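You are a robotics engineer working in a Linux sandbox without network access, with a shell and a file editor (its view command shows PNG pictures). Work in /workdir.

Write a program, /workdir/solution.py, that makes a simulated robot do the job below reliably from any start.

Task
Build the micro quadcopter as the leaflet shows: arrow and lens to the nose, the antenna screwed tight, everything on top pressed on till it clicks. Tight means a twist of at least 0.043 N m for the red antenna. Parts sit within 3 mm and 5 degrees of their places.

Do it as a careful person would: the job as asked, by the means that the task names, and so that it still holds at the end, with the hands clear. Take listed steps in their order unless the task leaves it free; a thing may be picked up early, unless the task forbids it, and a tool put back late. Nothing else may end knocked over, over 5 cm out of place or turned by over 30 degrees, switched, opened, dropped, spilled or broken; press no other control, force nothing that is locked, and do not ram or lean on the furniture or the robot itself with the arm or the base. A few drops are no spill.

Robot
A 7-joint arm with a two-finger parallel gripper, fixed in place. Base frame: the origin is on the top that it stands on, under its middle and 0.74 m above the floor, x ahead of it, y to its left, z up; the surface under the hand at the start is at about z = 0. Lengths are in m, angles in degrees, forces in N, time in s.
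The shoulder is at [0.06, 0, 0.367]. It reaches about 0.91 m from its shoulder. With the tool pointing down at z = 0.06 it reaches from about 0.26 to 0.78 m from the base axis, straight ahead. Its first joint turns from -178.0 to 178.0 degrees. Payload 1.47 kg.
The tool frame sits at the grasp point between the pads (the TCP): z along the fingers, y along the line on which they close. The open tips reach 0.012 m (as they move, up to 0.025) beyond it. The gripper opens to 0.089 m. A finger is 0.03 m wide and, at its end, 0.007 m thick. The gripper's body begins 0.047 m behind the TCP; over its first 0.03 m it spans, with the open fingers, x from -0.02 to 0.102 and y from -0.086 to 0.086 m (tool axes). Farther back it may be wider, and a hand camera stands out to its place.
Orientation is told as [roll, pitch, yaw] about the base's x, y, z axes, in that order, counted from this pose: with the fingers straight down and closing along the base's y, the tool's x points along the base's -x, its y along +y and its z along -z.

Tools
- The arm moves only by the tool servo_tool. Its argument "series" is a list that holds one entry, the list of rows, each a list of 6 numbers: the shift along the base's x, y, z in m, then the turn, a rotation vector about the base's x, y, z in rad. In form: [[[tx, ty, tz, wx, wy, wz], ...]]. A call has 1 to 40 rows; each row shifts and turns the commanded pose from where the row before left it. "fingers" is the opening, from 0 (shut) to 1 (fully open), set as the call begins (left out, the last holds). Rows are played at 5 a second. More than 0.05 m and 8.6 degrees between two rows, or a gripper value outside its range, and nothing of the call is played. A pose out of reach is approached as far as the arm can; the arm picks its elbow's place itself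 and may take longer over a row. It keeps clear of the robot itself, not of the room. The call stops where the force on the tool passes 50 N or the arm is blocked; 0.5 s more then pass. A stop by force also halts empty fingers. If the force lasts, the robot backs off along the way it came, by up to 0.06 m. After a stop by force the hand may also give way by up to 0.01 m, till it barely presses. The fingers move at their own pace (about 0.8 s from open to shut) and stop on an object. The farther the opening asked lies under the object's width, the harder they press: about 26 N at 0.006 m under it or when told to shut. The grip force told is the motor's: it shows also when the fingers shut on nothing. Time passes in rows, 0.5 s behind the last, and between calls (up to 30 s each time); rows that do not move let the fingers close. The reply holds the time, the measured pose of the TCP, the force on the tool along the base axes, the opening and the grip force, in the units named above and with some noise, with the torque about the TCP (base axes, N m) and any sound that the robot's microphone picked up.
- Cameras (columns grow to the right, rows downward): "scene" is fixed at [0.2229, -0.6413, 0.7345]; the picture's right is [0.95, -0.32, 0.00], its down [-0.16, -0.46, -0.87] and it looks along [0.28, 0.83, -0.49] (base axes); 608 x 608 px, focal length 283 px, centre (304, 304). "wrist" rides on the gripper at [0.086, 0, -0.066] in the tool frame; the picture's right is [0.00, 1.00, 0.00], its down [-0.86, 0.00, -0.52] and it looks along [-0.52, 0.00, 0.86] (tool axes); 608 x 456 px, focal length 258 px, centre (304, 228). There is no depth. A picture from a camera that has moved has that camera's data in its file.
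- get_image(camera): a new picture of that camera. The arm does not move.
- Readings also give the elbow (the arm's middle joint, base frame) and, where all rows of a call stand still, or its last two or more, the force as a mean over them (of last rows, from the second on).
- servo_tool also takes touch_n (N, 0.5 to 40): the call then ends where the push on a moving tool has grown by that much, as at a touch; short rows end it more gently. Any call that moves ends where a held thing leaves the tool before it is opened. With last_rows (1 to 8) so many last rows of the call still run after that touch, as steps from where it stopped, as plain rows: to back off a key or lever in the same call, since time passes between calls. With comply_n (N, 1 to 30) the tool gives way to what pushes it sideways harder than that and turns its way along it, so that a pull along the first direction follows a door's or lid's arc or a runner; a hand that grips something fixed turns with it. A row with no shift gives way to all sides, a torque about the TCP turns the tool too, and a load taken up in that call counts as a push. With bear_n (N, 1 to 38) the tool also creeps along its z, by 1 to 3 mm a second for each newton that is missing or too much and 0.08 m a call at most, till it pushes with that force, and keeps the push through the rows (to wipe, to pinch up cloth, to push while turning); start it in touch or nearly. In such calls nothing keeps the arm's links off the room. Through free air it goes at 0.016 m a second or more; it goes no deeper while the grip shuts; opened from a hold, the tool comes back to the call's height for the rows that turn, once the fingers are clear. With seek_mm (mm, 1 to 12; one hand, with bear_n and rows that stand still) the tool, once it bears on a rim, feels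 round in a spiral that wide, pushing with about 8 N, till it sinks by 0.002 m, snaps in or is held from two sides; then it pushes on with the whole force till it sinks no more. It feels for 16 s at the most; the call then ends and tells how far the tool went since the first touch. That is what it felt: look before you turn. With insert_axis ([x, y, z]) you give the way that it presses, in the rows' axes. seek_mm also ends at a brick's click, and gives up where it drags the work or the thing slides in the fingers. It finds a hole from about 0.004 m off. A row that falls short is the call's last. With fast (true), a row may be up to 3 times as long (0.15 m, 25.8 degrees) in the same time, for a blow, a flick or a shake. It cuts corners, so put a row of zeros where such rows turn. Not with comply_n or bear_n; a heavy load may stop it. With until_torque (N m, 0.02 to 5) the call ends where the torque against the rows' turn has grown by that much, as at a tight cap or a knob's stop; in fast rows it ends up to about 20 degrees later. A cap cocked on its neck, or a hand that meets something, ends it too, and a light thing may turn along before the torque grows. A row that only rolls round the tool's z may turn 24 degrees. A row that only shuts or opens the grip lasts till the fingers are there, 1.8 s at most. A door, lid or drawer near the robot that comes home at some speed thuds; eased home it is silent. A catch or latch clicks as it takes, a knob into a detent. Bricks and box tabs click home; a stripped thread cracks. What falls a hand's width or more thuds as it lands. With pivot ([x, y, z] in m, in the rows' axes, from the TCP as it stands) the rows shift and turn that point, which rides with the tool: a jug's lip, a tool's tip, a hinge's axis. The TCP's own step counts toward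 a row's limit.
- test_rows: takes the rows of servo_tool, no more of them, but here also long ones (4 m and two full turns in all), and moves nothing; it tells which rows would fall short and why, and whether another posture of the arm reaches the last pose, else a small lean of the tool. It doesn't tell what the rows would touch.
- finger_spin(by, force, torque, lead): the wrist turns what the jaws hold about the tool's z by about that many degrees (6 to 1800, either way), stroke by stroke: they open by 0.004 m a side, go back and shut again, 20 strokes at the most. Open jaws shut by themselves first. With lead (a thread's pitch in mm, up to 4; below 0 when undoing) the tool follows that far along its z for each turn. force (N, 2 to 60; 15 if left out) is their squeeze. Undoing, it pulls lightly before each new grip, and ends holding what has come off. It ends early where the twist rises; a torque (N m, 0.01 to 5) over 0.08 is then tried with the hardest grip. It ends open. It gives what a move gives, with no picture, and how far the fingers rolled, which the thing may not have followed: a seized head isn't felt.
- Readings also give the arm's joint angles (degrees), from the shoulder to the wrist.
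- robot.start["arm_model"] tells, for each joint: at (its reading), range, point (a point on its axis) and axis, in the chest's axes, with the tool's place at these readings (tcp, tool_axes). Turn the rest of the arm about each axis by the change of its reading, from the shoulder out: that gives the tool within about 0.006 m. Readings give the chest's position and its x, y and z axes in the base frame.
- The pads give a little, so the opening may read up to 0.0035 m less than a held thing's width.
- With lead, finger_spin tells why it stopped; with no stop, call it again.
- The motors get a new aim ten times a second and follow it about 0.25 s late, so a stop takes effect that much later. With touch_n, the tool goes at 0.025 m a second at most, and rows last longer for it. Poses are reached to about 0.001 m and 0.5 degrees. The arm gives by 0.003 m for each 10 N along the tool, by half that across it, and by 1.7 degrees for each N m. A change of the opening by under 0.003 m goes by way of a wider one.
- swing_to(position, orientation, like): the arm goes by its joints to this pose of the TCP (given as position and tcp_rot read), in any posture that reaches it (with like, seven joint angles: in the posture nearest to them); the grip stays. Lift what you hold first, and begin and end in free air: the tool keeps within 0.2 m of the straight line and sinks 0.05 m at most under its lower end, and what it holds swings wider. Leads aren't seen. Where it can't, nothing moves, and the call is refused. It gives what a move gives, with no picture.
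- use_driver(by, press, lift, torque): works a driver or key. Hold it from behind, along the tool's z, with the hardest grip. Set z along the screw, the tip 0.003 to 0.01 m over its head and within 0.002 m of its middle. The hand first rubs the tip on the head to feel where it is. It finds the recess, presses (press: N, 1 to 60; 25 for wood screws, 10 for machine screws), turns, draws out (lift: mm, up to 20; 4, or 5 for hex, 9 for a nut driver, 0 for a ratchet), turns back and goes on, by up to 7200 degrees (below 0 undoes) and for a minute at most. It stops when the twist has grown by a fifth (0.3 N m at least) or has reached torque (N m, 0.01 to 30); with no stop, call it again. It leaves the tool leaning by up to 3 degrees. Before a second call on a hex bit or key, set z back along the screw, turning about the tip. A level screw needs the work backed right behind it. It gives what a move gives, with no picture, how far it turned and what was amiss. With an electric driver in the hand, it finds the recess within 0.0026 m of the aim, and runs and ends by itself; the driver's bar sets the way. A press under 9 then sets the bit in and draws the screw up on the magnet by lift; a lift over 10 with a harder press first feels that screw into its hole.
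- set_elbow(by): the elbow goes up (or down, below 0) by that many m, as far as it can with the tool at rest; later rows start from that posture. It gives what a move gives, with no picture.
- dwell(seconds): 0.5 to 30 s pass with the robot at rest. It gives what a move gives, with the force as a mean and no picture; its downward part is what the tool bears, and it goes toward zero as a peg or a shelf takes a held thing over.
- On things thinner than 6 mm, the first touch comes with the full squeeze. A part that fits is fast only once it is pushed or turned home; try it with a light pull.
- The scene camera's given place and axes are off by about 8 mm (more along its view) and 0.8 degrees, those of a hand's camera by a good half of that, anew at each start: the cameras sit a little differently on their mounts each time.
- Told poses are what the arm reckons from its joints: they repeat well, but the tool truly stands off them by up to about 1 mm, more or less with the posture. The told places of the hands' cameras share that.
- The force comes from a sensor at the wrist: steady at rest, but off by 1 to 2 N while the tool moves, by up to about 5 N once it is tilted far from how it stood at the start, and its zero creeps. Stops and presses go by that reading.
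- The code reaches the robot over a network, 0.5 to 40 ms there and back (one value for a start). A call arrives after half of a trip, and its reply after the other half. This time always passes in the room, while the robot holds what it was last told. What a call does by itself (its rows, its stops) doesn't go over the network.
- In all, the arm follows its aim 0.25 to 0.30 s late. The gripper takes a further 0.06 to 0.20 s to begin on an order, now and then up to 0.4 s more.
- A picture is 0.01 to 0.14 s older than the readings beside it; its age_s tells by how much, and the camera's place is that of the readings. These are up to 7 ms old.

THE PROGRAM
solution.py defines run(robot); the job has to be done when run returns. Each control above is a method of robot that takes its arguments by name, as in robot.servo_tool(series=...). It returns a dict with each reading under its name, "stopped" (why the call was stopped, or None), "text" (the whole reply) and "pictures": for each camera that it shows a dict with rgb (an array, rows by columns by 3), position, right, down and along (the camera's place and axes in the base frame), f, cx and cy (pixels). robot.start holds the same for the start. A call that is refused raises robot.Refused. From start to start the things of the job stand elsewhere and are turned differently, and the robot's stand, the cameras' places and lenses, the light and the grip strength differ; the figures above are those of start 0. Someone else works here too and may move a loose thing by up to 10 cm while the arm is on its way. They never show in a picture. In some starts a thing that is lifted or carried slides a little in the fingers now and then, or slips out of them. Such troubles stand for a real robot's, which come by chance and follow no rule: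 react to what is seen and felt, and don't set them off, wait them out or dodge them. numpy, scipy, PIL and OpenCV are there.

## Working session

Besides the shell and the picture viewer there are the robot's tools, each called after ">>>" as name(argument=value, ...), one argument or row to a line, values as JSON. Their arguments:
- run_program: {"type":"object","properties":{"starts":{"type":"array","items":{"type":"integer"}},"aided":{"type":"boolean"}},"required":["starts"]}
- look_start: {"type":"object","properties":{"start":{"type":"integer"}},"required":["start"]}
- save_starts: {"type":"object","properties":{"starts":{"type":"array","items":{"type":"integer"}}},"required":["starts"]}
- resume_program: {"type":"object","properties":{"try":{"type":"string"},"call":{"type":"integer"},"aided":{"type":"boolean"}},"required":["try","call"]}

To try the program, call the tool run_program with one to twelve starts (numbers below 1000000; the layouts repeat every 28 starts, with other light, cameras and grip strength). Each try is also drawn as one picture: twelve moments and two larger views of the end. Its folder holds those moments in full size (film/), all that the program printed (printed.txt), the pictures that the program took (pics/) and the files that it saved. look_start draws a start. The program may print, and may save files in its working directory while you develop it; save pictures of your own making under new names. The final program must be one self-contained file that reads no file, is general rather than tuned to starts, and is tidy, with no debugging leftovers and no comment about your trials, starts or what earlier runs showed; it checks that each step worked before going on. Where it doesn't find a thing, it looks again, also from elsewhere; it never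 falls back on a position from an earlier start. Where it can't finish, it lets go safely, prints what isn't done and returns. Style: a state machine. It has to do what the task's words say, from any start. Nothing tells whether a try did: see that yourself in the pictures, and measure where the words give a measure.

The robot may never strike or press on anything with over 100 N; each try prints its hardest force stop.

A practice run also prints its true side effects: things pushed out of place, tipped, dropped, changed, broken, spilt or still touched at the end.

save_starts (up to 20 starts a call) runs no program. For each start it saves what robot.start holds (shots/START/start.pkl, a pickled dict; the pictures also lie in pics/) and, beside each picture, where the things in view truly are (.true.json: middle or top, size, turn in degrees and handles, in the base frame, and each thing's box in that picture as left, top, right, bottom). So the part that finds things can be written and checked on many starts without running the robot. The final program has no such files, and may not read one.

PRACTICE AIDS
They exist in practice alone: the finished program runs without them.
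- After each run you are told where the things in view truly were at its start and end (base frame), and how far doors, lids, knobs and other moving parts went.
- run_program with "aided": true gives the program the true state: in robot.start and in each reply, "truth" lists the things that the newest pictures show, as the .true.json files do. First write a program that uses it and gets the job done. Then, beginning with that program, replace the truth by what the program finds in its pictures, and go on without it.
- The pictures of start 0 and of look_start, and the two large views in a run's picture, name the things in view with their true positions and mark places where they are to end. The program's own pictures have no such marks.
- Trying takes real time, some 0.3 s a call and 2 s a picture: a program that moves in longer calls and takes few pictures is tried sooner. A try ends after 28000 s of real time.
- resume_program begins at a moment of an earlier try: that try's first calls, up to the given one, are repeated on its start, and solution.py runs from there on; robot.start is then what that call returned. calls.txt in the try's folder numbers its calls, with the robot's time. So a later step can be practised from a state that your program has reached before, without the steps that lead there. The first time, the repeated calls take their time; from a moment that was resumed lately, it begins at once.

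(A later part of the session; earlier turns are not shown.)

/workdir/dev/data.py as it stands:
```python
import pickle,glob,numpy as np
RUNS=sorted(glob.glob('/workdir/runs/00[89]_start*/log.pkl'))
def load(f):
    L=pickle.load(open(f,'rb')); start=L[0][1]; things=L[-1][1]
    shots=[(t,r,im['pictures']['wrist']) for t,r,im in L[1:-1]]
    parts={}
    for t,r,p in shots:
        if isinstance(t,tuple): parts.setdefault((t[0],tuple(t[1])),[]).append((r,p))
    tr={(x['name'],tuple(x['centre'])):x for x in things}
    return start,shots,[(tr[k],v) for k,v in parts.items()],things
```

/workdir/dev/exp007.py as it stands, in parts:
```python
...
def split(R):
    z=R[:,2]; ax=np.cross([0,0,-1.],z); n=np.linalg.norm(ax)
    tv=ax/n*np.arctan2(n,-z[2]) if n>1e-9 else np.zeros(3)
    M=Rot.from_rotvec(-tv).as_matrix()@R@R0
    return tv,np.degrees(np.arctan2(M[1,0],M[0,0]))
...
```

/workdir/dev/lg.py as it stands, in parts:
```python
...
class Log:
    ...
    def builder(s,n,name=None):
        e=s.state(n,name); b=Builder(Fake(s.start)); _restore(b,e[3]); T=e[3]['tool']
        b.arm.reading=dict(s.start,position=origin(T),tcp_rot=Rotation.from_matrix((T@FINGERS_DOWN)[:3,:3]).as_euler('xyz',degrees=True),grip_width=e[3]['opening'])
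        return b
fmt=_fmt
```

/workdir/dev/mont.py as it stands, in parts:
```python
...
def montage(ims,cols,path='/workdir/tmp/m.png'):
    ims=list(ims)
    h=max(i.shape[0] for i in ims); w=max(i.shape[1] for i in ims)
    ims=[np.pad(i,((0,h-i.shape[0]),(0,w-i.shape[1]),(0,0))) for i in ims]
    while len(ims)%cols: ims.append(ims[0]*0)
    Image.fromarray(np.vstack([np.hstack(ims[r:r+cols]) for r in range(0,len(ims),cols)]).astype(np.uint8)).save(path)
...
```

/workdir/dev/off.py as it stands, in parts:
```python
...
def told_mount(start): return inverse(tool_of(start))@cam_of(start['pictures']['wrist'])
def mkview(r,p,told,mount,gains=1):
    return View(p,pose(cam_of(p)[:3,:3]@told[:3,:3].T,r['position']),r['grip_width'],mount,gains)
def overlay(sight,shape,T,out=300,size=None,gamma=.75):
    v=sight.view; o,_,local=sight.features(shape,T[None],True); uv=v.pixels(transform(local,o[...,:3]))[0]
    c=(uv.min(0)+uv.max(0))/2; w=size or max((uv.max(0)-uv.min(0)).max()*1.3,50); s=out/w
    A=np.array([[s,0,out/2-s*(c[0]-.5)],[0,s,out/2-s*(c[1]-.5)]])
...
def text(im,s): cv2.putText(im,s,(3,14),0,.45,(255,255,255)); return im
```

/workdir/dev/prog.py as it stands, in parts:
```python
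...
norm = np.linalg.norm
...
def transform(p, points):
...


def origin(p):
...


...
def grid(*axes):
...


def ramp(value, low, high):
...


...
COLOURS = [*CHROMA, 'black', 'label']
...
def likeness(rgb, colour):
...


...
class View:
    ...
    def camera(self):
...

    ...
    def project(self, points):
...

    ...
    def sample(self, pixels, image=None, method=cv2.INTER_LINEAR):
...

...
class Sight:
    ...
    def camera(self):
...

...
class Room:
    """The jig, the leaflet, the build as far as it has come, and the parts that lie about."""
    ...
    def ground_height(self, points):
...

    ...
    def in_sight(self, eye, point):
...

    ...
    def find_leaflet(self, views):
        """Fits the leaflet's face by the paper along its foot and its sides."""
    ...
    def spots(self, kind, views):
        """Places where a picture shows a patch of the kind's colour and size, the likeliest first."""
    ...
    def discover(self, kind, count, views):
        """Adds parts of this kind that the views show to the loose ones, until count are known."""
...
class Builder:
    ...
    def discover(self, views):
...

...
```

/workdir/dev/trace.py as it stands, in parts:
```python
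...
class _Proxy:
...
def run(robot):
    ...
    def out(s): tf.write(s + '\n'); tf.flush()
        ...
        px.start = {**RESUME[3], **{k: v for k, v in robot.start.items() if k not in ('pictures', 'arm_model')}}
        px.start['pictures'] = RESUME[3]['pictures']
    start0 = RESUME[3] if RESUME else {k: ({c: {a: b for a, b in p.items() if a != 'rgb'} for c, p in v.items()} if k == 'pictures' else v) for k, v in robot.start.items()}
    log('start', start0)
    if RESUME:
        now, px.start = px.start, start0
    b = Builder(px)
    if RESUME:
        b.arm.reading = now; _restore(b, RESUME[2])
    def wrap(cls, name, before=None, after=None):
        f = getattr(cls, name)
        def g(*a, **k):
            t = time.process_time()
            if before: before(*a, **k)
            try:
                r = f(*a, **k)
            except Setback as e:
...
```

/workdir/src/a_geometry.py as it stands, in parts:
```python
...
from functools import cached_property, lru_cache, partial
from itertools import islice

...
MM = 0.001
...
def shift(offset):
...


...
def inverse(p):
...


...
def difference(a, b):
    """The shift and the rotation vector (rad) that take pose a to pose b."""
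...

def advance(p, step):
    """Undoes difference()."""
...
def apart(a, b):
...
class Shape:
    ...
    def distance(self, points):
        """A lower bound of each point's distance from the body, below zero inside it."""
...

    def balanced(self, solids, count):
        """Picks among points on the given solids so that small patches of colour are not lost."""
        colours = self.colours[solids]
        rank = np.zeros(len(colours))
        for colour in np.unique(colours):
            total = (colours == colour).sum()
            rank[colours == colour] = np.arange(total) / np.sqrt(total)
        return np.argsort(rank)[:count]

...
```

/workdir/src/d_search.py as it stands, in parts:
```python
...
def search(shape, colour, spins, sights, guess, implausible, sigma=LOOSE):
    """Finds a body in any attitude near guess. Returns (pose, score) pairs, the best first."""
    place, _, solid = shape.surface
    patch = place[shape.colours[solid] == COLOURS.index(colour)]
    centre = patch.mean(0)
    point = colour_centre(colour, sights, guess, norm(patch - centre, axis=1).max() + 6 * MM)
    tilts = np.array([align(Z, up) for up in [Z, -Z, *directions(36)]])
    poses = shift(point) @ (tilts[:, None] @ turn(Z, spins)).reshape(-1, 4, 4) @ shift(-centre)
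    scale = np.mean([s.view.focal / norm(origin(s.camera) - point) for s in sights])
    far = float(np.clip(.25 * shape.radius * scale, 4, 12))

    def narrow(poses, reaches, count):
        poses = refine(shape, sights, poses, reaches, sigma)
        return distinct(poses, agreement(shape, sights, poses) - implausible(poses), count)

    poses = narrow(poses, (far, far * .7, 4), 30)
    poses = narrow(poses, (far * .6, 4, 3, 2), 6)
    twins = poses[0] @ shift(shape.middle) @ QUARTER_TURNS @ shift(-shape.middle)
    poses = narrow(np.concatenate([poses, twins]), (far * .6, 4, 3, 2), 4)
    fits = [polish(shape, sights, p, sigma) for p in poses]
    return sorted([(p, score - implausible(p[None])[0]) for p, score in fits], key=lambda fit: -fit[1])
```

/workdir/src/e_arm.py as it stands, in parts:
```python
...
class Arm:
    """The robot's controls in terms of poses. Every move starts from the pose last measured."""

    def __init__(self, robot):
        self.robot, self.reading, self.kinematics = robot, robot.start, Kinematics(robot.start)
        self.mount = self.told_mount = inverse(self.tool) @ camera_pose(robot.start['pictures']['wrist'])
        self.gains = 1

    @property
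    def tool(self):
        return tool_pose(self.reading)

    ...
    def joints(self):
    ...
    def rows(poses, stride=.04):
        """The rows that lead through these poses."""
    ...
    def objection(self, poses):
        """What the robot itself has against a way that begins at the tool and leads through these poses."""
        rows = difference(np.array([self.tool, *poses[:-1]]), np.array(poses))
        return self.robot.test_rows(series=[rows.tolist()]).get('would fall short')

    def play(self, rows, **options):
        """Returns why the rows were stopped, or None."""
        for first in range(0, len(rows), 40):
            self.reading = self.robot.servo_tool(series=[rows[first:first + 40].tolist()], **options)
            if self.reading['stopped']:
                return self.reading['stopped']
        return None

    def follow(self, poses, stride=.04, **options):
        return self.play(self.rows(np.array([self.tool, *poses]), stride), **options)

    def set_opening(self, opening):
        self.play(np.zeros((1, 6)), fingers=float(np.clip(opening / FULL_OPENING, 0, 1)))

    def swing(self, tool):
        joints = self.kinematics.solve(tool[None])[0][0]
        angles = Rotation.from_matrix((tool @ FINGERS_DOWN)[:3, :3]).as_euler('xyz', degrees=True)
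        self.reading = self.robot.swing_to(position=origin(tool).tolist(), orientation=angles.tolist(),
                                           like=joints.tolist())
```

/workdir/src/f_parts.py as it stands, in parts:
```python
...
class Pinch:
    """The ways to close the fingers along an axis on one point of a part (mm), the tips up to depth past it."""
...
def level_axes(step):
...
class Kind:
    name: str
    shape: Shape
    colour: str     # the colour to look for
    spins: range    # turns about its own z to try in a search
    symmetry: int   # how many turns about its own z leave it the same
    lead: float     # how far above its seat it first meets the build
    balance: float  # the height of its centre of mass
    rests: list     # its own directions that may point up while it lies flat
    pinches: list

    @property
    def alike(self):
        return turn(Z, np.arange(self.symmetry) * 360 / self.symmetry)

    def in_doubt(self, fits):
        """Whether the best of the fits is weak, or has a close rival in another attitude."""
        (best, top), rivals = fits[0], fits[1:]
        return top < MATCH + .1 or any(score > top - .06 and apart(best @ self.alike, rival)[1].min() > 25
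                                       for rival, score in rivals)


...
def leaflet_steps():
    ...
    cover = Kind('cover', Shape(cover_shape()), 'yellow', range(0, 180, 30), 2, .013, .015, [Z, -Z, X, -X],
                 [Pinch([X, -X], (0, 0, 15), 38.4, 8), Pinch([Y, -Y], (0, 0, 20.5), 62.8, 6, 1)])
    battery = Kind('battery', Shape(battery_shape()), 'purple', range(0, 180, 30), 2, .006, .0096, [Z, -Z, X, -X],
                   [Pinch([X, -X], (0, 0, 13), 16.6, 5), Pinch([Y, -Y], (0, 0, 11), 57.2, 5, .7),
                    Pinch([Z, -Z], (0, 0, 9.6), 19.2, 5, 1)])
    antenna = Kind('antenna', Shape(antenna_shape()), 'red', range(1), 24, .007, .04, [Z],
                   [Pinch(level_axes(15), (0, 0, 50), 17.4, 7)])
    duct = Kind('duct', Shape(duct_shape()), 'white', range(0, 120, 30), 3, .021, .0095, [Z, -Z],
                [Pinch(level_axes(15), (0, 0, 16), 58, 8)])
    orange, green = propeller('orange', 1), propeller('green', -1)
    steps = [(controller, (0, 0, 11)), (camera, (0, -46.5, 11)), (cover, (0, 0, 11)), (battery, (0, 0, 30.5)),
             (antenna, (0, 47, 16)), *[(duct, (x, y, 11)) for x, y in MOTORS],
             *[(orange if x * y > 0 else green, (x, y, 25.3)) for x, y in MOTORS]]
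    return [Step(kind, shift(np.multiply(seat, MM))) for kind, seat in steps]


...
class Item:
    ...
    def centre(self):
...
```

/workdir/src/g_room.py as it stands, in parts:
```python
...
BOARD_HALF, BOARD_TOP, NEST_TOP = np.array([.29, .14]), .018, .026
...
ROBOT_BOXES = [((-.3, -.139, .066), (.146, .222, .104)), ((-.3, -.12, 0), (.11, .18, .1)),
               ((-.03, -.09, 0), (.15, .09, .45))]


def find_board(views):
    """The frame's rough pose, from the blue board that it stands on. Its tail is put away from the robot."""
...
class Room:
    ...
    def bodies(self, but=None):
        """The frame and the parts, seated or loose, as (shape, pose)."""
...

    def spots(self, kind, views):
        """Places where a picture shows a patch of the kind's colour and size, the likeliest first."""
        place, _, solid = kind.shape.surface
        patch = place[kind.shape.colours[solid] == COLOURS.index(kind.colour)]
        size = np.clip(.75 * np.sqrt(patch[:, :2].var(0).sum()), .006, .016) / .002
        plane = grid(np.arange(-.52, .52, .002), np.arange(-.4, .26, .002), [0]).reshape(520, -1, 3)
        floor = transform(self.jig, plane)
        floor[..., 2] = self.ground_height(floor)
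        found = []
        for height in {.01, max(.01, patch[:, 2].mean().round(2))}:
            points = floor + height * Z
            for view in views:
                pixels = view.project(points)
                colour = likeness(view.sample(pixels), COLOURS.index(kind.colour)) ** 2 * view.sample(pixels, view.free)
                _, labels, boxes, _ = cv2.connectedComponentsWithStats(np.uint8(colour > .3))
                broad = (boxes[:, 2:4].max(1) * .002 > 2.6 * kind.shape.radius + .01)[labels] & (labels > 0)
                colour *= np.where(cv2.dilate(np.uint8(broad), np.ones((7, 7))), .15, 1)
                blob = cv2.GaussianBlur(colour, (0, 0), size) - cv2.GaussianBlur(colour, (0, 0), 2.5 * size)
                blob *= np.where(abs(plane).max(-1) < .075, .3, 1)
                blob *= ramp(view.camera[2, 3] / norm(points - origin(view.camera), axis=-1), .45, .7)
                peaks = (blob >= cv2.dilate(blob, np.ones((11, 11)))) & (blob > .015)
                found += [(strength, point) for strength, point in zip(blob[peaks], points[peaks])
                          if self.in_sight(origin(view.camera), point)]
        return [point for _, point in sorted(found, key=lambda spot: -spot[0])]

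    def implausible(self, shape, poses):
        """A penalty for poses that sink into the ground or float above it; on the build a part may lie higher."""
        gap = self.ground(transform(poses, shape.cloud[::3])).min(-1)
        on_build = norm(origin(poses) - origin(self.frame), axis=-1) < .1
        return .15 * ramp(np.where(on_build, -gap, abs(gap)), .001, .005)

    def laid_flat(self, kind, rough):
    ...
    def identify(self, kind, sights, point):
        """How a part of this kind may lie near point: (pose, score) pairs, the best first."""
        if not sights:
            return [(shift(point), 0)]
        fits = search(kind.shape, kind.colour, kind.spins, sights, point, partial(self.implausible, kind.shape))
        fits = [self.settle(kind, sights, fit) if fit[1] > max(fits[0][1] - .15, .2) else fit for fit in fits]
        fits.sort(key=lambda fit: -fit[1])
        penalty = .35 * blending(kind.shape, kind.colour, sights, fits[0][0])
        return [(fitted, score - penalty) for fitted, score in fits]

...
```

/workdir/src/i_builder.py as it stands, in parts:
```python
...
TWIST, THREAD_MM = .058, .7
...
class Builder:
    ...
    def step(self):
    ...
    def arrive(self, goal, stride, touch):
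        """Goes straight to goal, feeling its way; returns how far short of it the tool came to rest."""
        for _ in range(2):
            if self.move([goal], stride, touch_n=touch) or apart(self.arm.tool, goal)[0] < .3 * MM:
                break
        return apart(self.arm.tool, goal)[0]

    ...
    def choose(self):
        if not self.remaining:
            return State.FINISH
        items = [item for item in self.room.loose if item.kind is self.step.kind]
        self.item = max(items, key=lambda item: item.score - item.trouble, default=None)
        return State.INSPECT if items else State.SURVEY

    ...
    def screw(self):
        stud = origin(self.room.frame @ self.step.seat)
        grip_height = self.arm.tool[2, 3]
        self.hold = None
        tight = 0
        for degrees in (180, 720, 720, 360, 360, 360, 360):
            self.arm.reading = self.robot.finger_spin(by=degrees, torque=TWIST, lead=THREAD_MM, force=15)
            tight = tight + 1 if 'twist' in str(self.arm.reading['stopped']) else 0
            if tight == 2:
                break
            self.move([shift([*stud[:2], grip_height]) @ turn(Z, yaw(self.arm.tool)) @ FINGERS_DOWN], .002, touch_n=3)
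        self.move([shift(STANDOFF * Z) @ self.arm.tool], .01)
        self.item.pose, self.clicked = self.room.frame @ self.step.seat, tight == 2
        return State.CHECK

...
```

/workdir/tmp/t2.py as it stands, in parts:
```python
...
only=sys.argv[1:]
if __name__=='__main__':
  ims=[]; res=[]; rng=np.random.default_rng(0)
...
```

```bash
cd /workdir && cat > tmp/u2.py <<'EOF'
import sys; sys.path.insert(0,'/workdir/dev')
from lg import *
L=Log('011_start0')
b=L.builder(28,'choose'); room=b.room
views=L.views(4,22,b.arm.mount); print(len(views))
kind=[s.kind for s in b.steps if s.kind.name=='duct'][0]
room.loose=[i for i in room.loose if i.kind is not kind and 'prop' not in i.kind.name]
ims=[]
for p in room.spots(kind,views)[:40]:
    print((p*1e3).round(),end=' ')
print()
f=Room.identify
def g(s,kind,sights,point):
    r=f(s,kind,sights,point); print((point*1e3).round(),len(sights),fmt(r[0][0]),round(r[0][1],2))
    for q in sights: ims.append(text(overlay(q,kind.shape,r[0][0],200),f'{r[0][1]:.2f}'))
    return r
Room.identify=g
room.discover(kind,4,views)
montage(ims,6)
EOF
python tmp/u2.py
```

```text
Traceback (most recent call last):
  File "/workdir/tmp/u2.py", line 5, in <module>
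    views=L.views(4,22,b.arm.mount); print(len(views))
  File "/workdir/dev/lg.py", line 27, in views
    def views(s,a,b,mount=None): return [s.view(n,mount) for n in s.v if a<=n<=b]
                                         ~~~~~~^^^^^^^^^
  File "/workdir/dev/lg.py", line 26, in view
    return View(dict(f=f,cx=c[0],cy=c[1],rgb=s.rgb(n)),tool,op,m if mount is None else mount,gains)
                                             ~~~~~^^^
  File "/workdir/dev/lg.py", line 23, in rgb
    def rgb(s,n): return np.array(Image.open(f'{s.dir}/pics/{n:03d}_wrist.png').convert('RGB'))
                                  ~~~~~~~~~~^^^^^^^^^^^^^^^^^^^^^^^^^^^^^^^^^^^
FileNotFoundError: [Errno 2] No such file or directory: '/workdir/runs/011_start0/pics/007_wrist.png'
```

View /workdir/tmp/m.png

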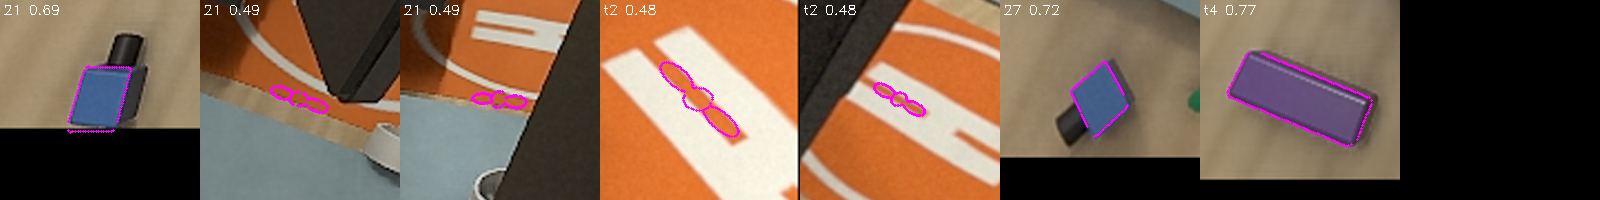

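```bash
cd /workdir && ls runs/011_start0/pics | grep png | tr '\n' ' '; head -12 runs/011_start0/calls.txt; grep -c image runs/011_start0/trace.txt
```

```text
000_scene.png 000_wrist.png 003_wrist.png 004_wrist.png 008_wrist.png 011_wrist.png 015_wrist.png 018_wrist.png 022_wrist.png 025_wrist.png 029_wrist.png 033_wrist.png 037_wrist.png 041_wrist.png 046_wrist.png 053_wrist.png 056_wrist.png 066_wrist.png 069_wrist.png 074_wrist.png 081_wrist.png 085_wrist.png 093_wrist.png 097_wrist.png 101_wrist.png 106_wrist.png 113_wrist.png 117_wrist.png 123_wrist.png 127_wrist.png 130_wrist.png 135_wrist.png 145_wrist.png 148_wrist.png 151_wrist.png 155_wrist.png 159_wrist.png 166_wrist.png 169_wrist.png 172_wrist.png 179_wrist.png 182_wrist.png 185_wrist.png 189_wrist.png 193_wrist.png 198_wrist.png 205_wrist.png 208_wrist.png 211_wrist.png 215_wrist.png 218_wrist.png 223_wrist.png 229_wrist.png 232_wrist.png 239_wrist.png 242_wrist.png 245_wrist.png 250_wrist.png 256_wrist.png 259_wrist.png 275_wrist.png 278_wrist.png 282_wrist.png 285_wrist.png 289_wrist.png 295_wrist.png 299_wrist.png 305_wrist.png 308_wrist.png 311_wrist.png 314_wrist.png 319_wrist.png 325_wrist.png 328_wrist.png 336_wrist.png 339_wrist.png 343_wrist.png 347_wrist.png 353_wrist.png 356_wrist.png 363_wrist.png 366_wrist.png 370_wrist.png 374_wrist.png 380_wrist.png 383_wrist.png 392_wrist.png 395_wrist.png 398_wrist.png 402_wrist.png 407_wrist.png 410_wrist.png 419_wrist.png 422_wrist.png 425_wrist.png 429_wrist.png 435_wrist.png 438_wrist.png 447_wrist.png 450_wrist.png 453_wrist.png 457_wrist.png 463_wrist.png 466_wrist.png 475_wrist.png 478_wrist.png 481_wrist.png 485_wrist.png 491_wrist.png 494_wrist.png 503_wrist.png 506_wrist.png 509_wrist.png 513_wrist.png 519_wrist.png 522_wrist.png 531_wrist.png 534_wrist.png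 537_wrist.png 541_wrist.png 547_wrist.png 550_wrist.png 558_wrist.png 562_wrist.png 565_wrist.png 569_wrist.png 575_wrist.png 578_wrist.png 586_wrist.png 589_wrist.png 593_wrist.png 597_wrist.png 603_wrist.png 606_wrist.png 614_wrist.png 617_wrist.png 620_wrist.png 624_wrist.png 631_wrist.png 634_wrist.png 642_wrist.png 645_wrist.png 648_wrist.png 652_wrist.png 658_wrist.png 661_wrist.png 669_wrist.png 672_wrist.png 675_wrist.png 679_wrist.png 685_wrist.png 688_wrist.png 696_wrist.png 699_wrist.png 702_wrist.png 707_wrist.png 713_wrist.png 716_wrist.png 1 1.1 s servo_tool
2 4.1 s swing_to
3 4.1 s get_image
4 4.1 s get_image
5 4.7 s test_rows
6 8.1 s servo_tool
7 8.1 s get_image
8 8.2 s test_rows
9 10.8 s servo_tool
10 10.8 s get_image
11 10.8 s test_rows
12 13.6 s servo_tool
156
```

```bash
cd /workdir && python - <<'EOF'
s=open('dev/lg.py').read()
s=s.replace("""    def rgb(s,n): return np.array(Image.open(f'{s.dir}/pics/{n:03d}_wrist.png').convert('RGB'))""",
"""        fs=sorted(glob.glob(s.dir+'/pics/*_wrist.png'),key=lambda f:int(f.split('/')[-1].split('_')[0]))
        s.files=dict(zip(list(s.v)[::-1],fs[::-1]))
    def rgb(s,n): return np.array(Image.open(s.files[n]).convert('RGB'))""")
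open('dev/lg.py','w').write(s)
EOF
python tmp/u2.py
```

```text
7
[465. 392.  28.] [475. 408.  28.] [495. 386.  28.] [347. 154.  28.] [489. 394.  28.] [471. 378.  28.] [601. 108.  10.] [335. 280.  36.] [419. 282.  36.] [335. 280.  36.] [413. 280.  36.] [337. 280.  36.] [553. 336.  28.] [423. 280.  36.] [607. 104.  10.] [459. 366.  28.] [561. 140.  28.] [613. 108.  10.] [557. 336.  28.] [183. 222.  28.] [401. 242.  36.] [651. 144.  28.] [349. 238.  36.] [401. 238.  36.] [127. 376.  28.] [351. 238.  36.] [211.  30.  10.] [613. 106.  10.] [133. 372.  28.] [339. 280.  36.] [-145.  334.   10.] [-103.  332.   10.] [-145.  282.   10.] [125. 126.  10.] [197. 152.  28.] [653. 140.  28.] [ 85. 394.  28.] [167. 226.  28.] [407. 156.  28.] [127. 382.  28.] 
[465. 392.  28.] 2 (478.1,383.8,18.0) tilt 0.0 yaw 48.0 0.76
[347. 154.  28.] 2 (364.2,160.8,19.9) tilt 45.9 yaw 40.2 0.26
[601. 108.  10.] 2 (610.1,123.9,-3.2) tilt 64.1 yaw 22.2 0.04
[335. 280.  36.] 2 (331.4,275.6,18.1) tilt 52.6 yaw 73.5 0.45
[419. 282.  36.] 2 (417.1,288.8,62.9) tilt 75.6 yaw -99.4 0.25
[553. 336.  28.] 2 (546.2,327.3,44.8) tilt 83.9 yaw 8.5 0.11
[561. 140.  28.] 2 (572.7,124.2,39.2) tilt 113.6 yaw 37.2 0.14
[183. 222.  28.] 2 (187.1,153.0,18.0) tilt 0.0 yaw -77.0 0.57
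[401. 242.  36.] 2 (412.7,242.1,14.3) tilt 90.8 yaw -85.7 0.11
[651. 144.  28.] 2 (624.1,125.6,37.8) tilt 118.2 yaw -149.4 0.18
[349. 238.  36.] 2 (337.5,240.9,13.1) tilt 39.1 yaw 124.8 0.29
[127. 376.  28.] 2 (115.2,375.7,18.0) tilt 0.0 yaw 116.4 0.71
[211.  30.  10.] 2 (225.2,40.6,12.8) tilt 26.5 yaw 93.0 0.08
[-145.  334.   10.] 2 (-157.3,331.6,-27.8) tilt 45.8 yaw -116.5 0.31
[-103.  332.   10.] 2 (-140.0,333.0,-20.7) tilt 83.1 yaw 134.3 0.22
[-145.  282.   10.] 1 (-81.4,299.7,37.6) tilt 19.7 yaw 168.3 0.23
[125. 126.  10.] 2 (186.4,152.9,18.0) tilt 0.0 yaw 40.5 0.44
[ 85. 394.  28.] 2 (115.2,375.7,18.0) tilt 0.0 yaw 116.4 0.7
```

View /workdir/tmp/m.png

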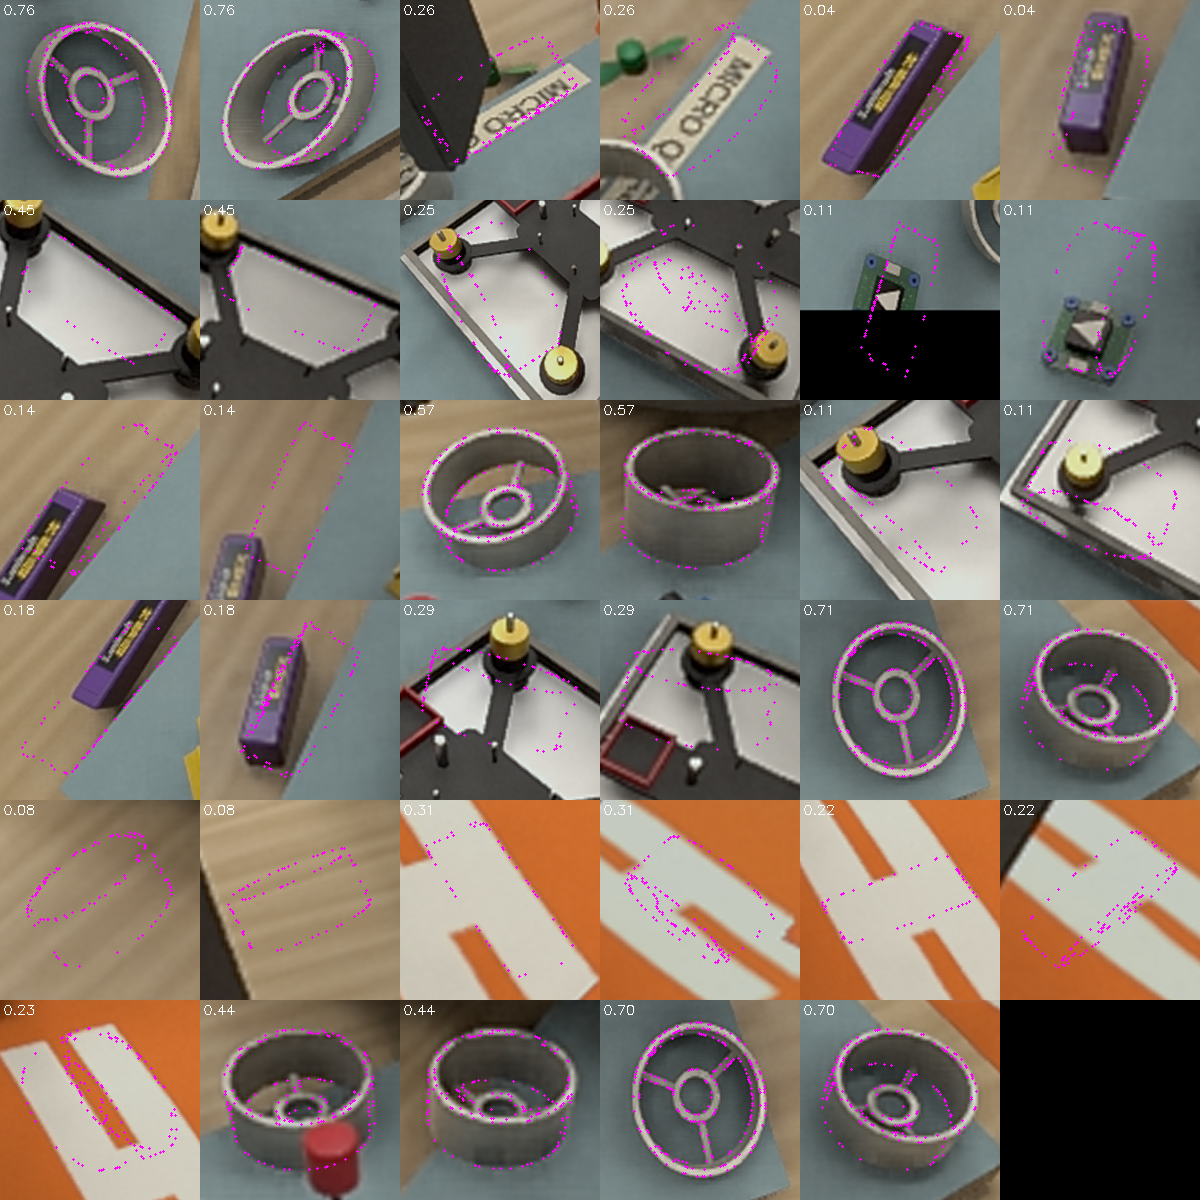

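```bash
cd /workdir && cat tmp/t5.py; cat > tmp/u3.py <<'EOF'
import sys; sys.path.insert(0,'/workdir/dev')
from lg import *
import data, off
def rings(room,views,radius=.028,height=.0218):
    plane = grid(np.arange(-.52, .52, .002), np.arange(-.4, .26, .002), [0]).reshape(520, -1, 3)
    floor = transform(room.jig, plane); floor[..., 2] = room.ground_height(floor)
    off_=norm(grid(*[np.arange(-20,21)*.002]*2),axis=1).reshape(41,41)-radius
    ring=np.exp(-.5*(off_/.0015)**2); wide=np.exp(-.5*(off_/.006)**2); K=ring/ring.sum()-wide/wide.sum()
    found=[]; maps=[]
    for view in views:
        ridge=likeness(view.rgb,COLOURS.index('white'))*ramp(cv2.morphologyEx(view.rgb.mean(2),cv2.MORPH_TOPHAT,np.ones((7,7))),4,25)*view.free
        points=floor+height*Z
        r=view.sample(view.project(points),cv2.GaussianBlur(ridge,(0,0),.8))
        blob=cv2.filter2D(r,-1,K); maps.append(r)
        peaks = (blob >= cv2.dilate(blob, np.ones((11, 11)))) & (blob > .015)
        found += [(s,p) for s,p in zip(blob[peaks], points[peaks]) if room.in_sight(origin(view.camera), p)]
    found.sort(key=lambda f:-f[0]); out=[]
    for s,p in found:
        if all(norm(p-q)>.03 for _,q in out): out.append((s,p))
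    return out,maps
if __name__=='__main__':
    L=Log('011_start0')
    b=L.builder(28,'choose'); room=b.room
    views=L.views(4,22,b.arm.mount)
    o,maps=rings(room,views)
    for s,p in o[:9]: print(round(s,3),(p*1e3).round())
    montage([np.dstack([m.T[::-1]*255]*3) for m in maps[:6]],2)
EOF
python tmp/u3.py
```

```text
import sys; sys.path.insert(0,'/workdir/dev')
from off import *
cal=pickle.load(open('/workdir/tmp/cal.pkl','rb'))
t=time.time(); steps=leaflet_steps(); print('steps',time.time()-t)
kinds=list(dict.fromkeys(s.kind for s in steps))
ims=[]
for f in RUNS:
    if sys.argv[1:] and not any(f.endswith('t%s/log.pkl'%a) for a in sys.argv[1:]): continue
    start,shots,parts,things=load(f); told=told_mount(start); B,m,g=cal[f]
    t=time.time()
    F=find_board([View(p,camera_pose(p),0,np.eye(4)) for p in start['pictures'].values()])
    room=Room(F); v=mkview(*shots[0][1:],told,told); g2=white_balance(v,F); s=room.find_frame(mkview(*shots[0][1:],told,told,g2))
    print(f[-16:-8],'board',np.array(apart(F,B))*[1000,1],'frame',np.array(apart(room.frame,B))*[1000,1],round(s,2),g2/g,end=' ')
    room.frame=room.jig=B
    V=[mkview(r,p,told,m,g) for tag,r,p in shots if tag in('top','survey')]
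    room.find_leaflet(V); L=[x for x in things if 'leaflet' in x['name']][0]
    d=difference(shift([*L['centre'][:2],0])@turn(Z,L['yaw']),room.leaflet); print('leaflet',(d[:3]@B[:3,:3]*1000).round(),np.degrees(d[5]).round(1),len(V),'%.1fs'%(time.time()-t))
    t=time.time()
    for k in kinds: room.discover(k,sum(s.kind is k for s in steps),V)
    out=[]
    for it in room.loose:
        e=min(norm(it.centre-x['centre']) for x in things if it.kind.name in x['name'])
        out.append('%s %.2f/%d%s'%(it.kind.name[:3],it.score,e*1000,'!!' if e>.012 else ''))
        if e>.008 and it.score>.4: ims+=[text(overlay(S,it.kind.shape,it.pose,200,90),f[-10:-8]+' %.2f'%it.score) for S in room.sights(V,it.centre,it)[:2]]
    print('   ',len(room.loose),', '.join(out),'%.1fs'%(time.time()-t))
if ims: montage(ims[:40],8)
0.393 [115. 376.  40.]
0.355 [477. 384.  40.]
0.22 [427. 156.  40.]
0.215 [187. 154.  40.]
0.123 [435. 132.  22.]
0.116 [ 71. 378.  22.]
0.107 [179. 128.  22.]
0.105 [417. 320.  48.]
0.098 [333. 328.  48.]
```

View /workdir/tmp/m.png

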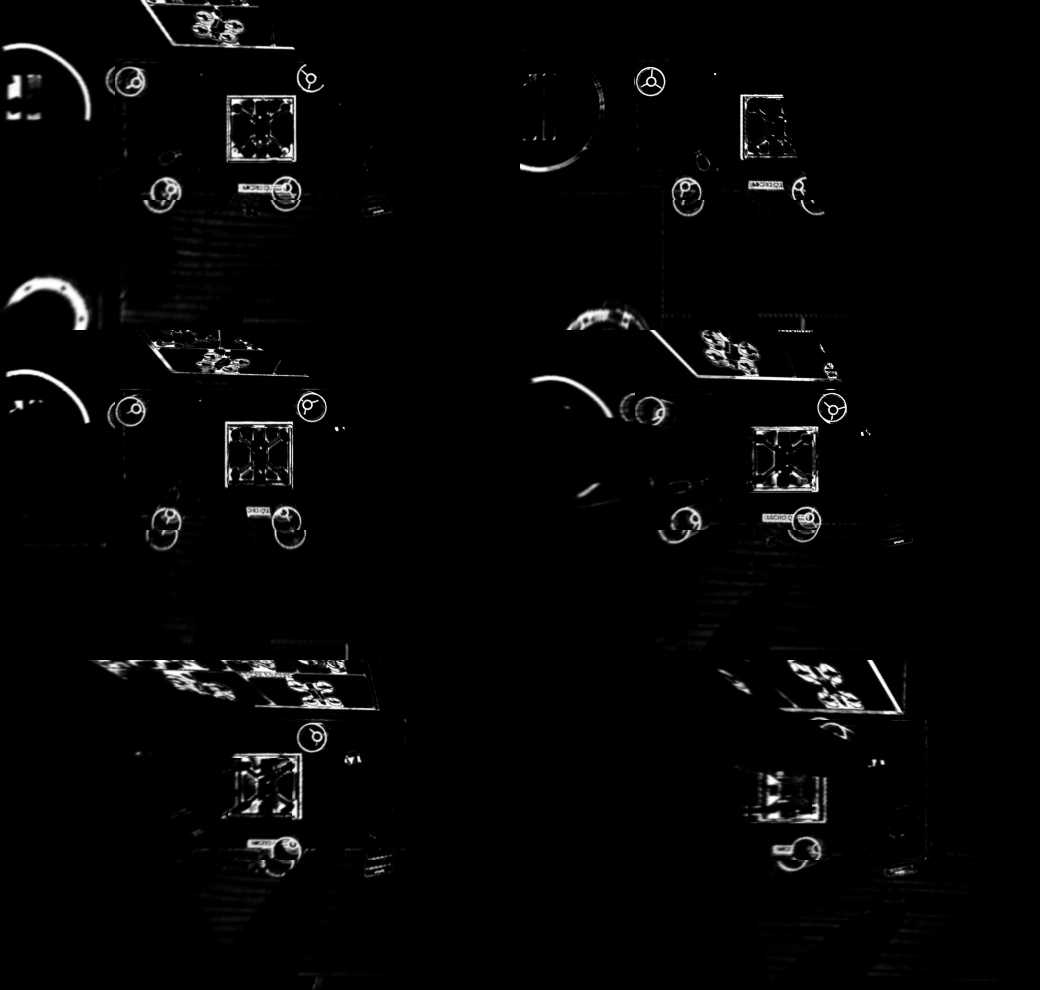

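```bash
cd /workdir && cat > tmp/u4.py <<'EOF'
import sys; sys.path.insert(0,'/workdir/dev')
from off import *
cal=pickle.load(open('/workdir/tmp/cal.pkl','rb'))
def rings(room,views,radius=.028):
    plane = grid(np.arange(-.52, .52, .002), np.arange(-.4, .26, .002), [0]).reshape(520, -1, 3)
    floor = transform(room.jig, plane)
    off_=norm(grid(*[np.arange(-20,21)*.002]*2),axis=1).reshape(41,41)-radius
    ring=np.exp(-.5*(off_/.002)**2); wide=np.exp(-.5*(off_/.007)**2); K=ring/ring.sum()-wide/wide.sum()
    found=[]
    for view in views:
        ridge=likeness(view.rgb,COLOURS.index('white'))*ramp(cv2.morphologyEx(view.rgb.mean(2),cv2.MORPH_TOPHAT,np.ones((7,7))),4,25)*view.free
        for h in (.022,.04):
            points=floor*(1,1,0)+h*Z
            r=view.sample(view.project(points),cv2.GaussianBlur(ridge,(0,0),.8))
            blob=cv2.filter2D(r,-1,K)*ramp(view.camera[2, 3] / norm(points - origin(view.camera), axis=-1), .45, .7)
            peaks = (blob >= cv2.dilate(blob, np.ones((11, 11)))) & (blob > .04)
            found += [(s,p) for s,p in zip(blob[peaks], points[peaks]) if room.in_sight(origin(view.camera), p)]
    found.sort(key=lambda f:-f[0]); out=[]
    for s,p in found:
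        if all(norm((p-q)[:2])>.03 for _,q in out): out.append((s,p))
    return out
for f in RUNS:
    start,shots,parts,things=load(f); told=told_mount(start); B,m,g=cal[f]
    room=Room(B); V=[mkview(r,p,told,m,g) for tag,r,p in shots if tag in('top','survey')]
    room.find_leaflet(V); t=time.time()
    o=rings(room,V)
    print(f[-16:-8],'%.1fs'%(time.time()-t),' '.join('%.2f/%d'%(s,1e3*min(norm((p-x['centre'])[:2]) for x in things if 'duct' in x['name'])) for s,p in o[:9]))
EOF
python tmp/u4.py
```

```text
_start21 0.2s 0.24/1 0.21/1 0.11/142 0.11/124 0.11/8 0.11/161 0.11/182 0.11/112 0.10/271
9_start1 0.2s 0.33/1 0.32/0 0.29/1 0.11/77 0.11/164 0.11/7 0.11/52 0.10/311 0.10/197
_start10 0.2s 0.32/0 0.31/1 0.29/0 0.11/14 0.11/149 0.10/148 0.09/165 0.09/148 0.09/93
_start17 0.2s 0.32/0 0.32/0 0.30/1 0.29/1 0.11/73 0.10/110 0.10/161 0.09/168 0.09/129
_start19 0.2s 0.28/0 0.28/0 0.27/1 0.27/0 0.11/185 0.11/161 0.11/123 0.10/133 0.09/117
9_start2 0.2s 0.35/1 0.34/1 0.32/1 0.31/0 0.11/74 0.11/175 0.10/75 0.10/139 0.09/96
_start25 0.2s 0.35/1 0.35/0 0.31/1 0.14/13 0.11/161 0.10/102 0.09/365 0.08/198 0.08/26
_start27 0.2s 0.31/2 0.31/0 0.28/1 0.11/165 0.10/126 0.09/184 0.09/102 0.09/31 0.08/101
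9_start4 0.2s 0.30/0 0.27/1 0.26/1 0.12/12 0.10/177 0.10/156 0.10/235 0.09/170 0.09/196
```

```bash
cd /workdir && grep -r -i "pop" runs/*/printed.txt runs/*/trace.txt | cut -c1-260 | head; grep -rho -i "heard[^|]\{0,60\}" runs/00*/printed.txt | sort | uniq -c | sort -rn | head; for r in runs/00[1-7]*; do echo $r $(wc -l < $r/calls.txt); done; grep -n -i "snap" runs/00[4-7]*/printed.txt | cut -c1-300 | head -20
```

```text
runs/011_start0/trace.txt:  #205 t=301.1 servo_tool 11 {'touch_n': 10} p=[0.3696, 0.2797, 0.0845] rot=[-0.1, 0.5, 179.2] F=[-1.1, -0.8, 0.9] w=0.0581 g=25.5 STOP stopped in row 9: the force on the tool changed by as much as was asked; the commanded pose now li
      5 heard': 'snap'}
runs/003_start5
runs/004_start0 29
runs/005_start0 264
runs/006_start0 180
runs/007_start0 307
runs/007_start0/printed.txt:41:[ 0.  -1.5 -0.2] cmd -1.3 [-1.6 -4.4  4.9] [-0.02, -0.08, 0.03] 0.019 {'heard': 'snap'}
runs/007_start0/printed.txt:70:[ 0.3 -0.8  0.9] cmd -0.0 [-0.2  0.2  1.3] [-0.06, 0.04, 0.0] 0.0384 {'heard': 'snap'}
runs/007_start0/printed.txt:95:[ 0.7 -0.5  3.3] cmd 2.0 [-0.4  0.3  4.1] [-0.05, 0.01, 0.0] 0.0167 {'heard': 'snap'}
runs/007_start0/printed.txt:186:[0.3 0.2 0.4] cmd -1.0 [ 0.7 -1.5  4.1] [-0.02, 0.03, 0.02] 0.0564 {'heard': 'snap'}
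runs/007_start0/printed.txt:220:[0.  0.4 1. ] cmd -0.0 [-0.1 -0.1  0.4] [-0.07, 0.03, 0.01] 0.0564 {'heard': 'snap'}bash: runs/003_start5/calls.txt: No such file or directory
```

```bash
cd /workdir && python - <<'EOF'
import re
def sub(f,a,b):
    s=open(f).read(); assert s.count(a)==1,(f,a,s.count(a)); open(f,'w').write(s.replace(a,b))
# arm: filtered aim
sub('src/e_arm.py','''    """The robot's controls in terms of poses. Every move starts from the pose last measured."""
''','''    """The robot's controls in terms of poses."""
''')
sub('src/e_arm.py','''        self.gains = 1

    @property
    def tool(self):''','''        self.gains = 1
        self.aim = self.tool    # where the rows so far have led: the measured pose without its scatter

    @property
    def tool(self):''')
sub('src/e_arm.py','''        rows = difference(np.array([self.tool, *poses[:-1]]), np.array(poses))''','''        rows = difference(np.array([self.aim, *poses[:-1]]), np.array(poses))''')
sub('src/e_arm.py','''            if self.reading['stopped']:
                return self.reading['stopped']
        return None

    def follow(self, poses, stride=.04, **options):
        return self.play(self.rows(np.array([self.tool, *poses]), stride), **options)
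''','''            if self.reading['stopped']:
                self.aim = self.tool
                return self.reading['stopped']
        return None

    def follow(self, poses, stride=.04, **options):
        stopped = self.play(self.rows(np.array([self.aim, *poses]), stride), **options)
        if not stopped:
            off, turned = apart(poses[-1], self.tool)
            self.aim = advance(poses[-1], difference(poses[-1], self.tool) * (.3 if off < .003 and turned < 2 else 1))
        return stopped
''')
sub('src/e_arm.py','''                                           like=joints.tolist())
''','''                                           like=joints.tolist())
        self.aim = self.tool

    def spin(self, degrees, **options):
        """Returns why the turning was stopped, or None."""
        self.reading = self.robot.finger_spin(by=degrees, **options)
        self.aim = self.tool
        return self.reading['stopped']
''')
sub('src/i_builder.py','''            self.arm.reading = self.robot.finger_spin(by=degrees, torque=TWIST, lead=THREAD_MM, force=15)
            tight = tight + 1 if 'twist' in str(self.arm.reading['stopped']) else 0
''','''            stopped = self.arm.spin(degrees, torque=TWIST, lead=THREAD_MM, force=15)
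            tight = tight + 1 if 'twist' in str(stopped) else 0
''')
sub('src/i_builder.py','''apart(self.arm.tool, goal)[0] < .3 * MM''','''apart(self.arm.tool, goal)[0] < 1.2 * MM''')
# room: spots
s=open('src/g_room.py').read()
a=s.index('    def spots(self'); b=s.index('    def implausible')
s=s[:a]+'''    def blobs(self, kind, view):
        """Yields the points of a plane over the ground, with how far each is amid a patch of the kind's colour."""
        patch = kind.shape.patch(kind.colour)
        size = np.clip(.75 * np.sqrt(patch[:, :2].var(0).sum()), .006, .016) / CELL
        floor = transform(self.jig, PLANE)
        floor[..., 2] = self.ground_height(floor)
        for height in {.01, max(.01, patch[:, 2].mean().round(2))}:
            pixels = view.project(floor + height * Z)
            colour = likeness(view.sample(pixels), COLOURS.index(kind.colour)) ** 2 * view.sample(pixels, view.free)
            _, labels, boxes, _ = cv2.connectedComponentsWithStats(np.uint8(colour > .3))
            broad = (boxes[:, 2:4].max(1) * CELL > 2.6 * kind.shape.radius + .01)[labels] & (labels > 0)
            colour *= np.where(cv2.dilate(np.uint8(broad), np.ones((7, 7))), .15, 1)
            yield floor + height * Z, cv2.GaussianBlur(colour, (0, 0), size) - cv2.GaussianBlur(colour, (0, 0), 2.5 * size)

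    def rings(self, kind, view):
        """Yields the points of a level plane, with how far each is the centre of a bright rim like the kind's."""
        off_rim = norm(grid(*[np.arange(-20, 21) * CELL] * 2), axis=1).reshape(41, 41) - kind.rim
        sharp, soft = (np.exp(-.5 * (off_rim / width) ** 2) for width in (.002, .007))
        ridges = ramp(cv2.morphologyEx(view.rgb.mean(2), cv2.MORPH_TOPHAT, np.ones((7, 7))), 4, 25)
        ridges = cv2.GaussianBlur(ridges * likeness(view.rgb, COLOURS.index(kind.colour)) * view.free, (0, 0), .8)
        for ground in (0, BOARD_TOP):
            points = transform(self.jig, PLANE + (ground + kind.shape.corners[:, 2].max() - NEST_TOP) * Z)
            flat = view.sample(view.project(points), ridges)
            yield points, 3 * (cv2.filter2D(flat, -1, sharp / sharp.sum() - soft / soft.sum()) - .1)

    def spots(self, kind, views):
        """Places where a picture may show a part of this kind, the likeliest first."""
        found = []
        for view in views:
            for points, strength in chain(self.rings(kind, view) if kind.rim else (), self.blobs(kind, view)):
                strength *= np.where(abs(PLANE).max(-1) < .075, .3, 1)
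                strength *= ramp(view.camera[2, 3] / norm(points - origin(view.camera), axis=-1), .45, .7)
                peaks = (strength >= cv2.dilate(strength, np.ones((11, 11)))) & (strength > .015)
                found += [spot for spot in zip(strength[peaks], points[peaks])
                          if self.in_sight(origin(view.camera), spot[1])]
        return [point for _, point in sorted(found, key=lambda spot: -spot[0])]

    def on_build(self, points):
        return (abs(transform(inverse(self.frame), points))[..., :2] < (.085, .08)).all(-1)

'''+s[b:]
s=s.replace('''        on_build = norm(origin(poses) - origin(self.frame), axis=-1) < .1
        return .15 * ramp(np.where(on_build, -gap, abs(gap)), .001, .005)
''','''        return .15 * ramp(np.where(self.on_build(origin(poses @ shift(shape.middle))), -gap, abs(gap)), .001, .005)

    def unfounded(self, shape, at):
        """A penalty for a pose over the build that sinks into it or rests on nothing."""
        cloud = transform(at, shape.cloud)
        if not self.on_build(cloud.mean(0)[None])[0]:
            return 0
        solid = [(self.jig_shape, self.jig)] + self.bodies()[:len(self.built) + 1]
        gaps = np.min([self.ground(cloud)] + [body.distance(transform(inverse(p), cloud)) for body, p in solid], 0)
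        return .25 * max(ramp(gaps.min(), .002, .005), ramp((gaps < -MM).mean(), .02, .06))
''')
s=s.replace('''        fits.sort(key=lambda fit: -fit[1])
        penalty''','''        fits = sorted([(p, score - self.unfounded(kind.shape, p)) for p, score in fits], key=lambda fit: -fit[1])
        penalty''')
s=s.replace('''               ((-.03, -.09, 0), (.15, .09, .45))]
''','''               ((-.03, -.09, 0), (.15, .09, .45))]
CELL = .002
PLANE = grid(np.arange(-260, 260) * CELL, np.arange(-200, 130) * CELL, [0]).reshape(520, -1, 3)
''')
open('src/g_room.py','w').write(s)
sub('src/a_geometry.py','from itertools import islice','from itertools import chain, islice')
sub('src/a_geometry.py','''    def balanced(self''','''    def patch(self, colour):
        place, _, solid = self.surface
        return place[self.colours[solid] == COLOURS.index(colour)]

    def balanced(self''')
sub('src/d_search.py','''    place, _, solid = shape.surface
    patch = place[shape.colours[solid] == COLOURS.index(colour)]
''','''    patch = shape.patch(colour)
''')
sub('src/f_parts.py','''    pinches: list

''','''    pinches: list
    rim: float = 0  # the radius of its rim, if it is a ring

''')
sub('src/f_parts.py','''[Pinch(level_axes(15), (0, 0, 16), 58, 8)])''','''[Pinch(level_axes(15), (0, 0, 16), 58, 8)], rim=.028)''')
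sub('src/i_builder.py','''        items = [item for item in self.room.loose if item.kind is self.step.kind]
        self.item = max''','''        items = ([item for item in self.room.loose if self.room.on_build(item.centre[None])[0]]
                 or [item for item in self.room.loose if item.kind is self.step.kind])
        self.item = max''')
EOF
./build.sh; sed -i 's/^    b.arm.reading = now; _restore/XX/' dev/trace.py; sed -i 's/b.arm.reading = now; _restore(b, RESUME\[2\])/b.arm.reading = now; b.arm.aim = b.arm.tool; _restore(b, RESUME[2])/' dev/trace.py; grep -n "b.arm.aim" dev/trace.py
sed -i 's/v=mkview(\*shots\[0\]\[1:\],told,told); g2=white_balance(v,F); s=/g2=g; s=/' tmp/t5.py; python tmp/t5.py; python tmp/u2.py
```

```text
60:        b.arm.reading = now; b.arm.aim = b.arm.tool; _restore(b, RESUME[2])
steps 0.027641773223876953
_start21 board [20.85  0.16] frame [5.74 0.15] 0.56 [1. 1. 1.] leaflet [ 5.  1. -0.] -0.8 2 0.9s
    13 fli 0.59/1, cam 0.69/40!!, cov 0.69/1, bat 0.77/1, ant 0.79/0, duc 0.72/1, duc 0.66/1, duc 0.58/1, duc 0.40/76!!, ora 0.93/2, ora 0.49/611!!, gre 0.89/2, gre 0.80/1 10.6s
9_start1 board [13.07  0.1 ] frame [3.94 0.11] 0.49 [1. 1. 1.] leaflet [ 4.  3. -0.] -0.5 3 0.8s
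    12 fli 0.59/0, cam 0.79/1, bat 0.71/0, ant 0.83/0, duc 0.71/0, duc 0.68/0, duc 0.67/0, duc 0.51/1, ora 0.84/0, ora 0.84/0, gre 0.68/0, gre 0.63/0 9.6s
_start10 board [6.35 0.04] frame [8.7  0.43] 0.5 [1. 1. 1.] leaflet [4. 3. 0.] 0.2 3 0.8s
    13 fli 0.53/0, cam 0.78/1, cov 0.67/0, bat 0.79/0, ant 0.69/0, duc 0.75/1, duc 0.70/0, duc 0.59/0, duc 0.58/1, ora 0.82/0, ora 0.63/1, gre 0.85/1, gre 0.83/0 7.7s
_start17 board [10.53  0.08] frame [7.39 0.4 ] 0.45 [1. 1. 1.] leaflet [-0.  2. -0.] 0.5 3 0.8s
    13 fli 0.67/0, cam 0.84/2, cov 0.70/0, bat 0.56/0, ant 0.76/1, duc 0.74/1, duc 0.64/1, duc 0.47/1, duc 0.45/1, ora 0.88/0, ora 0.78/0, gre 0.89/1, gre 0.87/1 9.4s
_start19 board [7.07 0.04] frame [5.55 0.18] 0.5 [1. 1. 1.] leaflet [4. 1. 0.] 0.2 3 0.7s
    12 fli 0.57/0, cam 0.71/0, bat 0.79/0, ant 0.75/0, duc 0.78/0, duc 0.71/0, duc 0.68/0, duc 0.62/0, ora 0.81/0, ora 0.75/0, gre 0.93/0, gre 0.88/0 5.8s
9_start2 board [14.97  0.2 ] frame [3.62 0.09] 0.47 [1. 1. 1.] leaflet [ 4.  2. -0.] -0.2 3 0.6s
    13 fli 0.58/2, cam 0.78/1, cov 0.67/1, bat 0.69/1, ant 0.68/1, duc 0.71/0, duc 0.68/0, duc 0.65/0, duc 0.42/1, ora 0.77/1, ora 0.48/462!!, gre 0.70/0, gre 0.62/1 10.6s
_start25 board [11.07  0.07] frame [3.44 0.31] 0.5 [1. 1. 1.] leaflet [ 2.  3. -0.] -0.3 3 0.6s
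    11 cam 0.82/0, cov 0.61/0, bat 0.62/2, ant 0.68/0, duc 0.66/0, duc 0.60/1, duc 0.56/1, duc 0.43/0, ora 0.89/1, ora 0.86/1, gre 0.80/1 9.3s
_start27 board [18.54  0.03] frame [1.3  0.08] 0.52 [1. 1. 1.] leaflet [ 2.  3. -0.] -0.2 3 0.6s
    13 fli 0.62/1, cam 0.72/65!!, cov 0.68/1, bat 0.72/0, ant 0.70/1, duc 0.82/0, duc 0.70/1, duc 0.46/139!!, duc 0.44/1, ora 0.85/1, ora 0.46/0, gre 0.87/1, gre 0.81/0 10.5s
9_start4 board [10.09  0.07] frame [0.11 0.14] 0.46 [1. 1. 1.] leaflet [ 2.  2. -0.] -0.5 3 0.6s
    12 cam 0.85/0, cov 0.48/1, bat 0.77/12!!, ant 0.67/0, duc 0.64/0, duc 0.59/0, duc 0.57/0, duc 0.48/1, ora 0.87/1, ora 0.73/0, gre 0.76/0, gre 0.60/0 11.2s
7
[115. 376.  40.] [477. 384.  40.] [477. 384.  40.] [479. 384.  40.] [187. 154.  40.] [187. 154.  40.] [427. 156.  40.] [115. 376.  40.] [427. 156.  40.] [427. 156.  40.] [187. 154.  40.] [113. 376.  40.] [173. 144.  22.] [115. 376.  22.] [425. 148.  22.] [187. 154.  40.] [ 97. 378.  22.] [475. 390.  22.] [425. 156.  40.] [425. 156.  40.] [191. 138.  22.] [489. 378.  22.] [477. 384.  40.] [465. 392.  28.] [435. 134.  22.] [467. 382.  22.] [477. 386.  22.] [163. 144.  22.] [101. 370.  22.] [475. 408.  28.] [495. 386.  28.] [427. 156.  40.] [347. 154.  28.] [421. 146.  22.] [489. 394.  28.] [115. 376.  40.] [179. 132.  22.] [471. 378.  28.] [427. 156.  40.] [429. 134.  22.] 
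[115. 376.  40.] 2 (115.2,375.7,18.0) tilt 0.0 yaw 116.4 0.7
[477. 384.  40.] 2 (478.1,383.8,18.0) tilt 0.0 yaw 48.0 0.76
[187. 154.  40.] 2 (187.1,153.1,18.0) tilt 0.0 yaw 42.5 0.56
[427. 156.  40.] 2 (426.6,155.3,18.0) tilt 0.0 yaw 94.0 0.58
```

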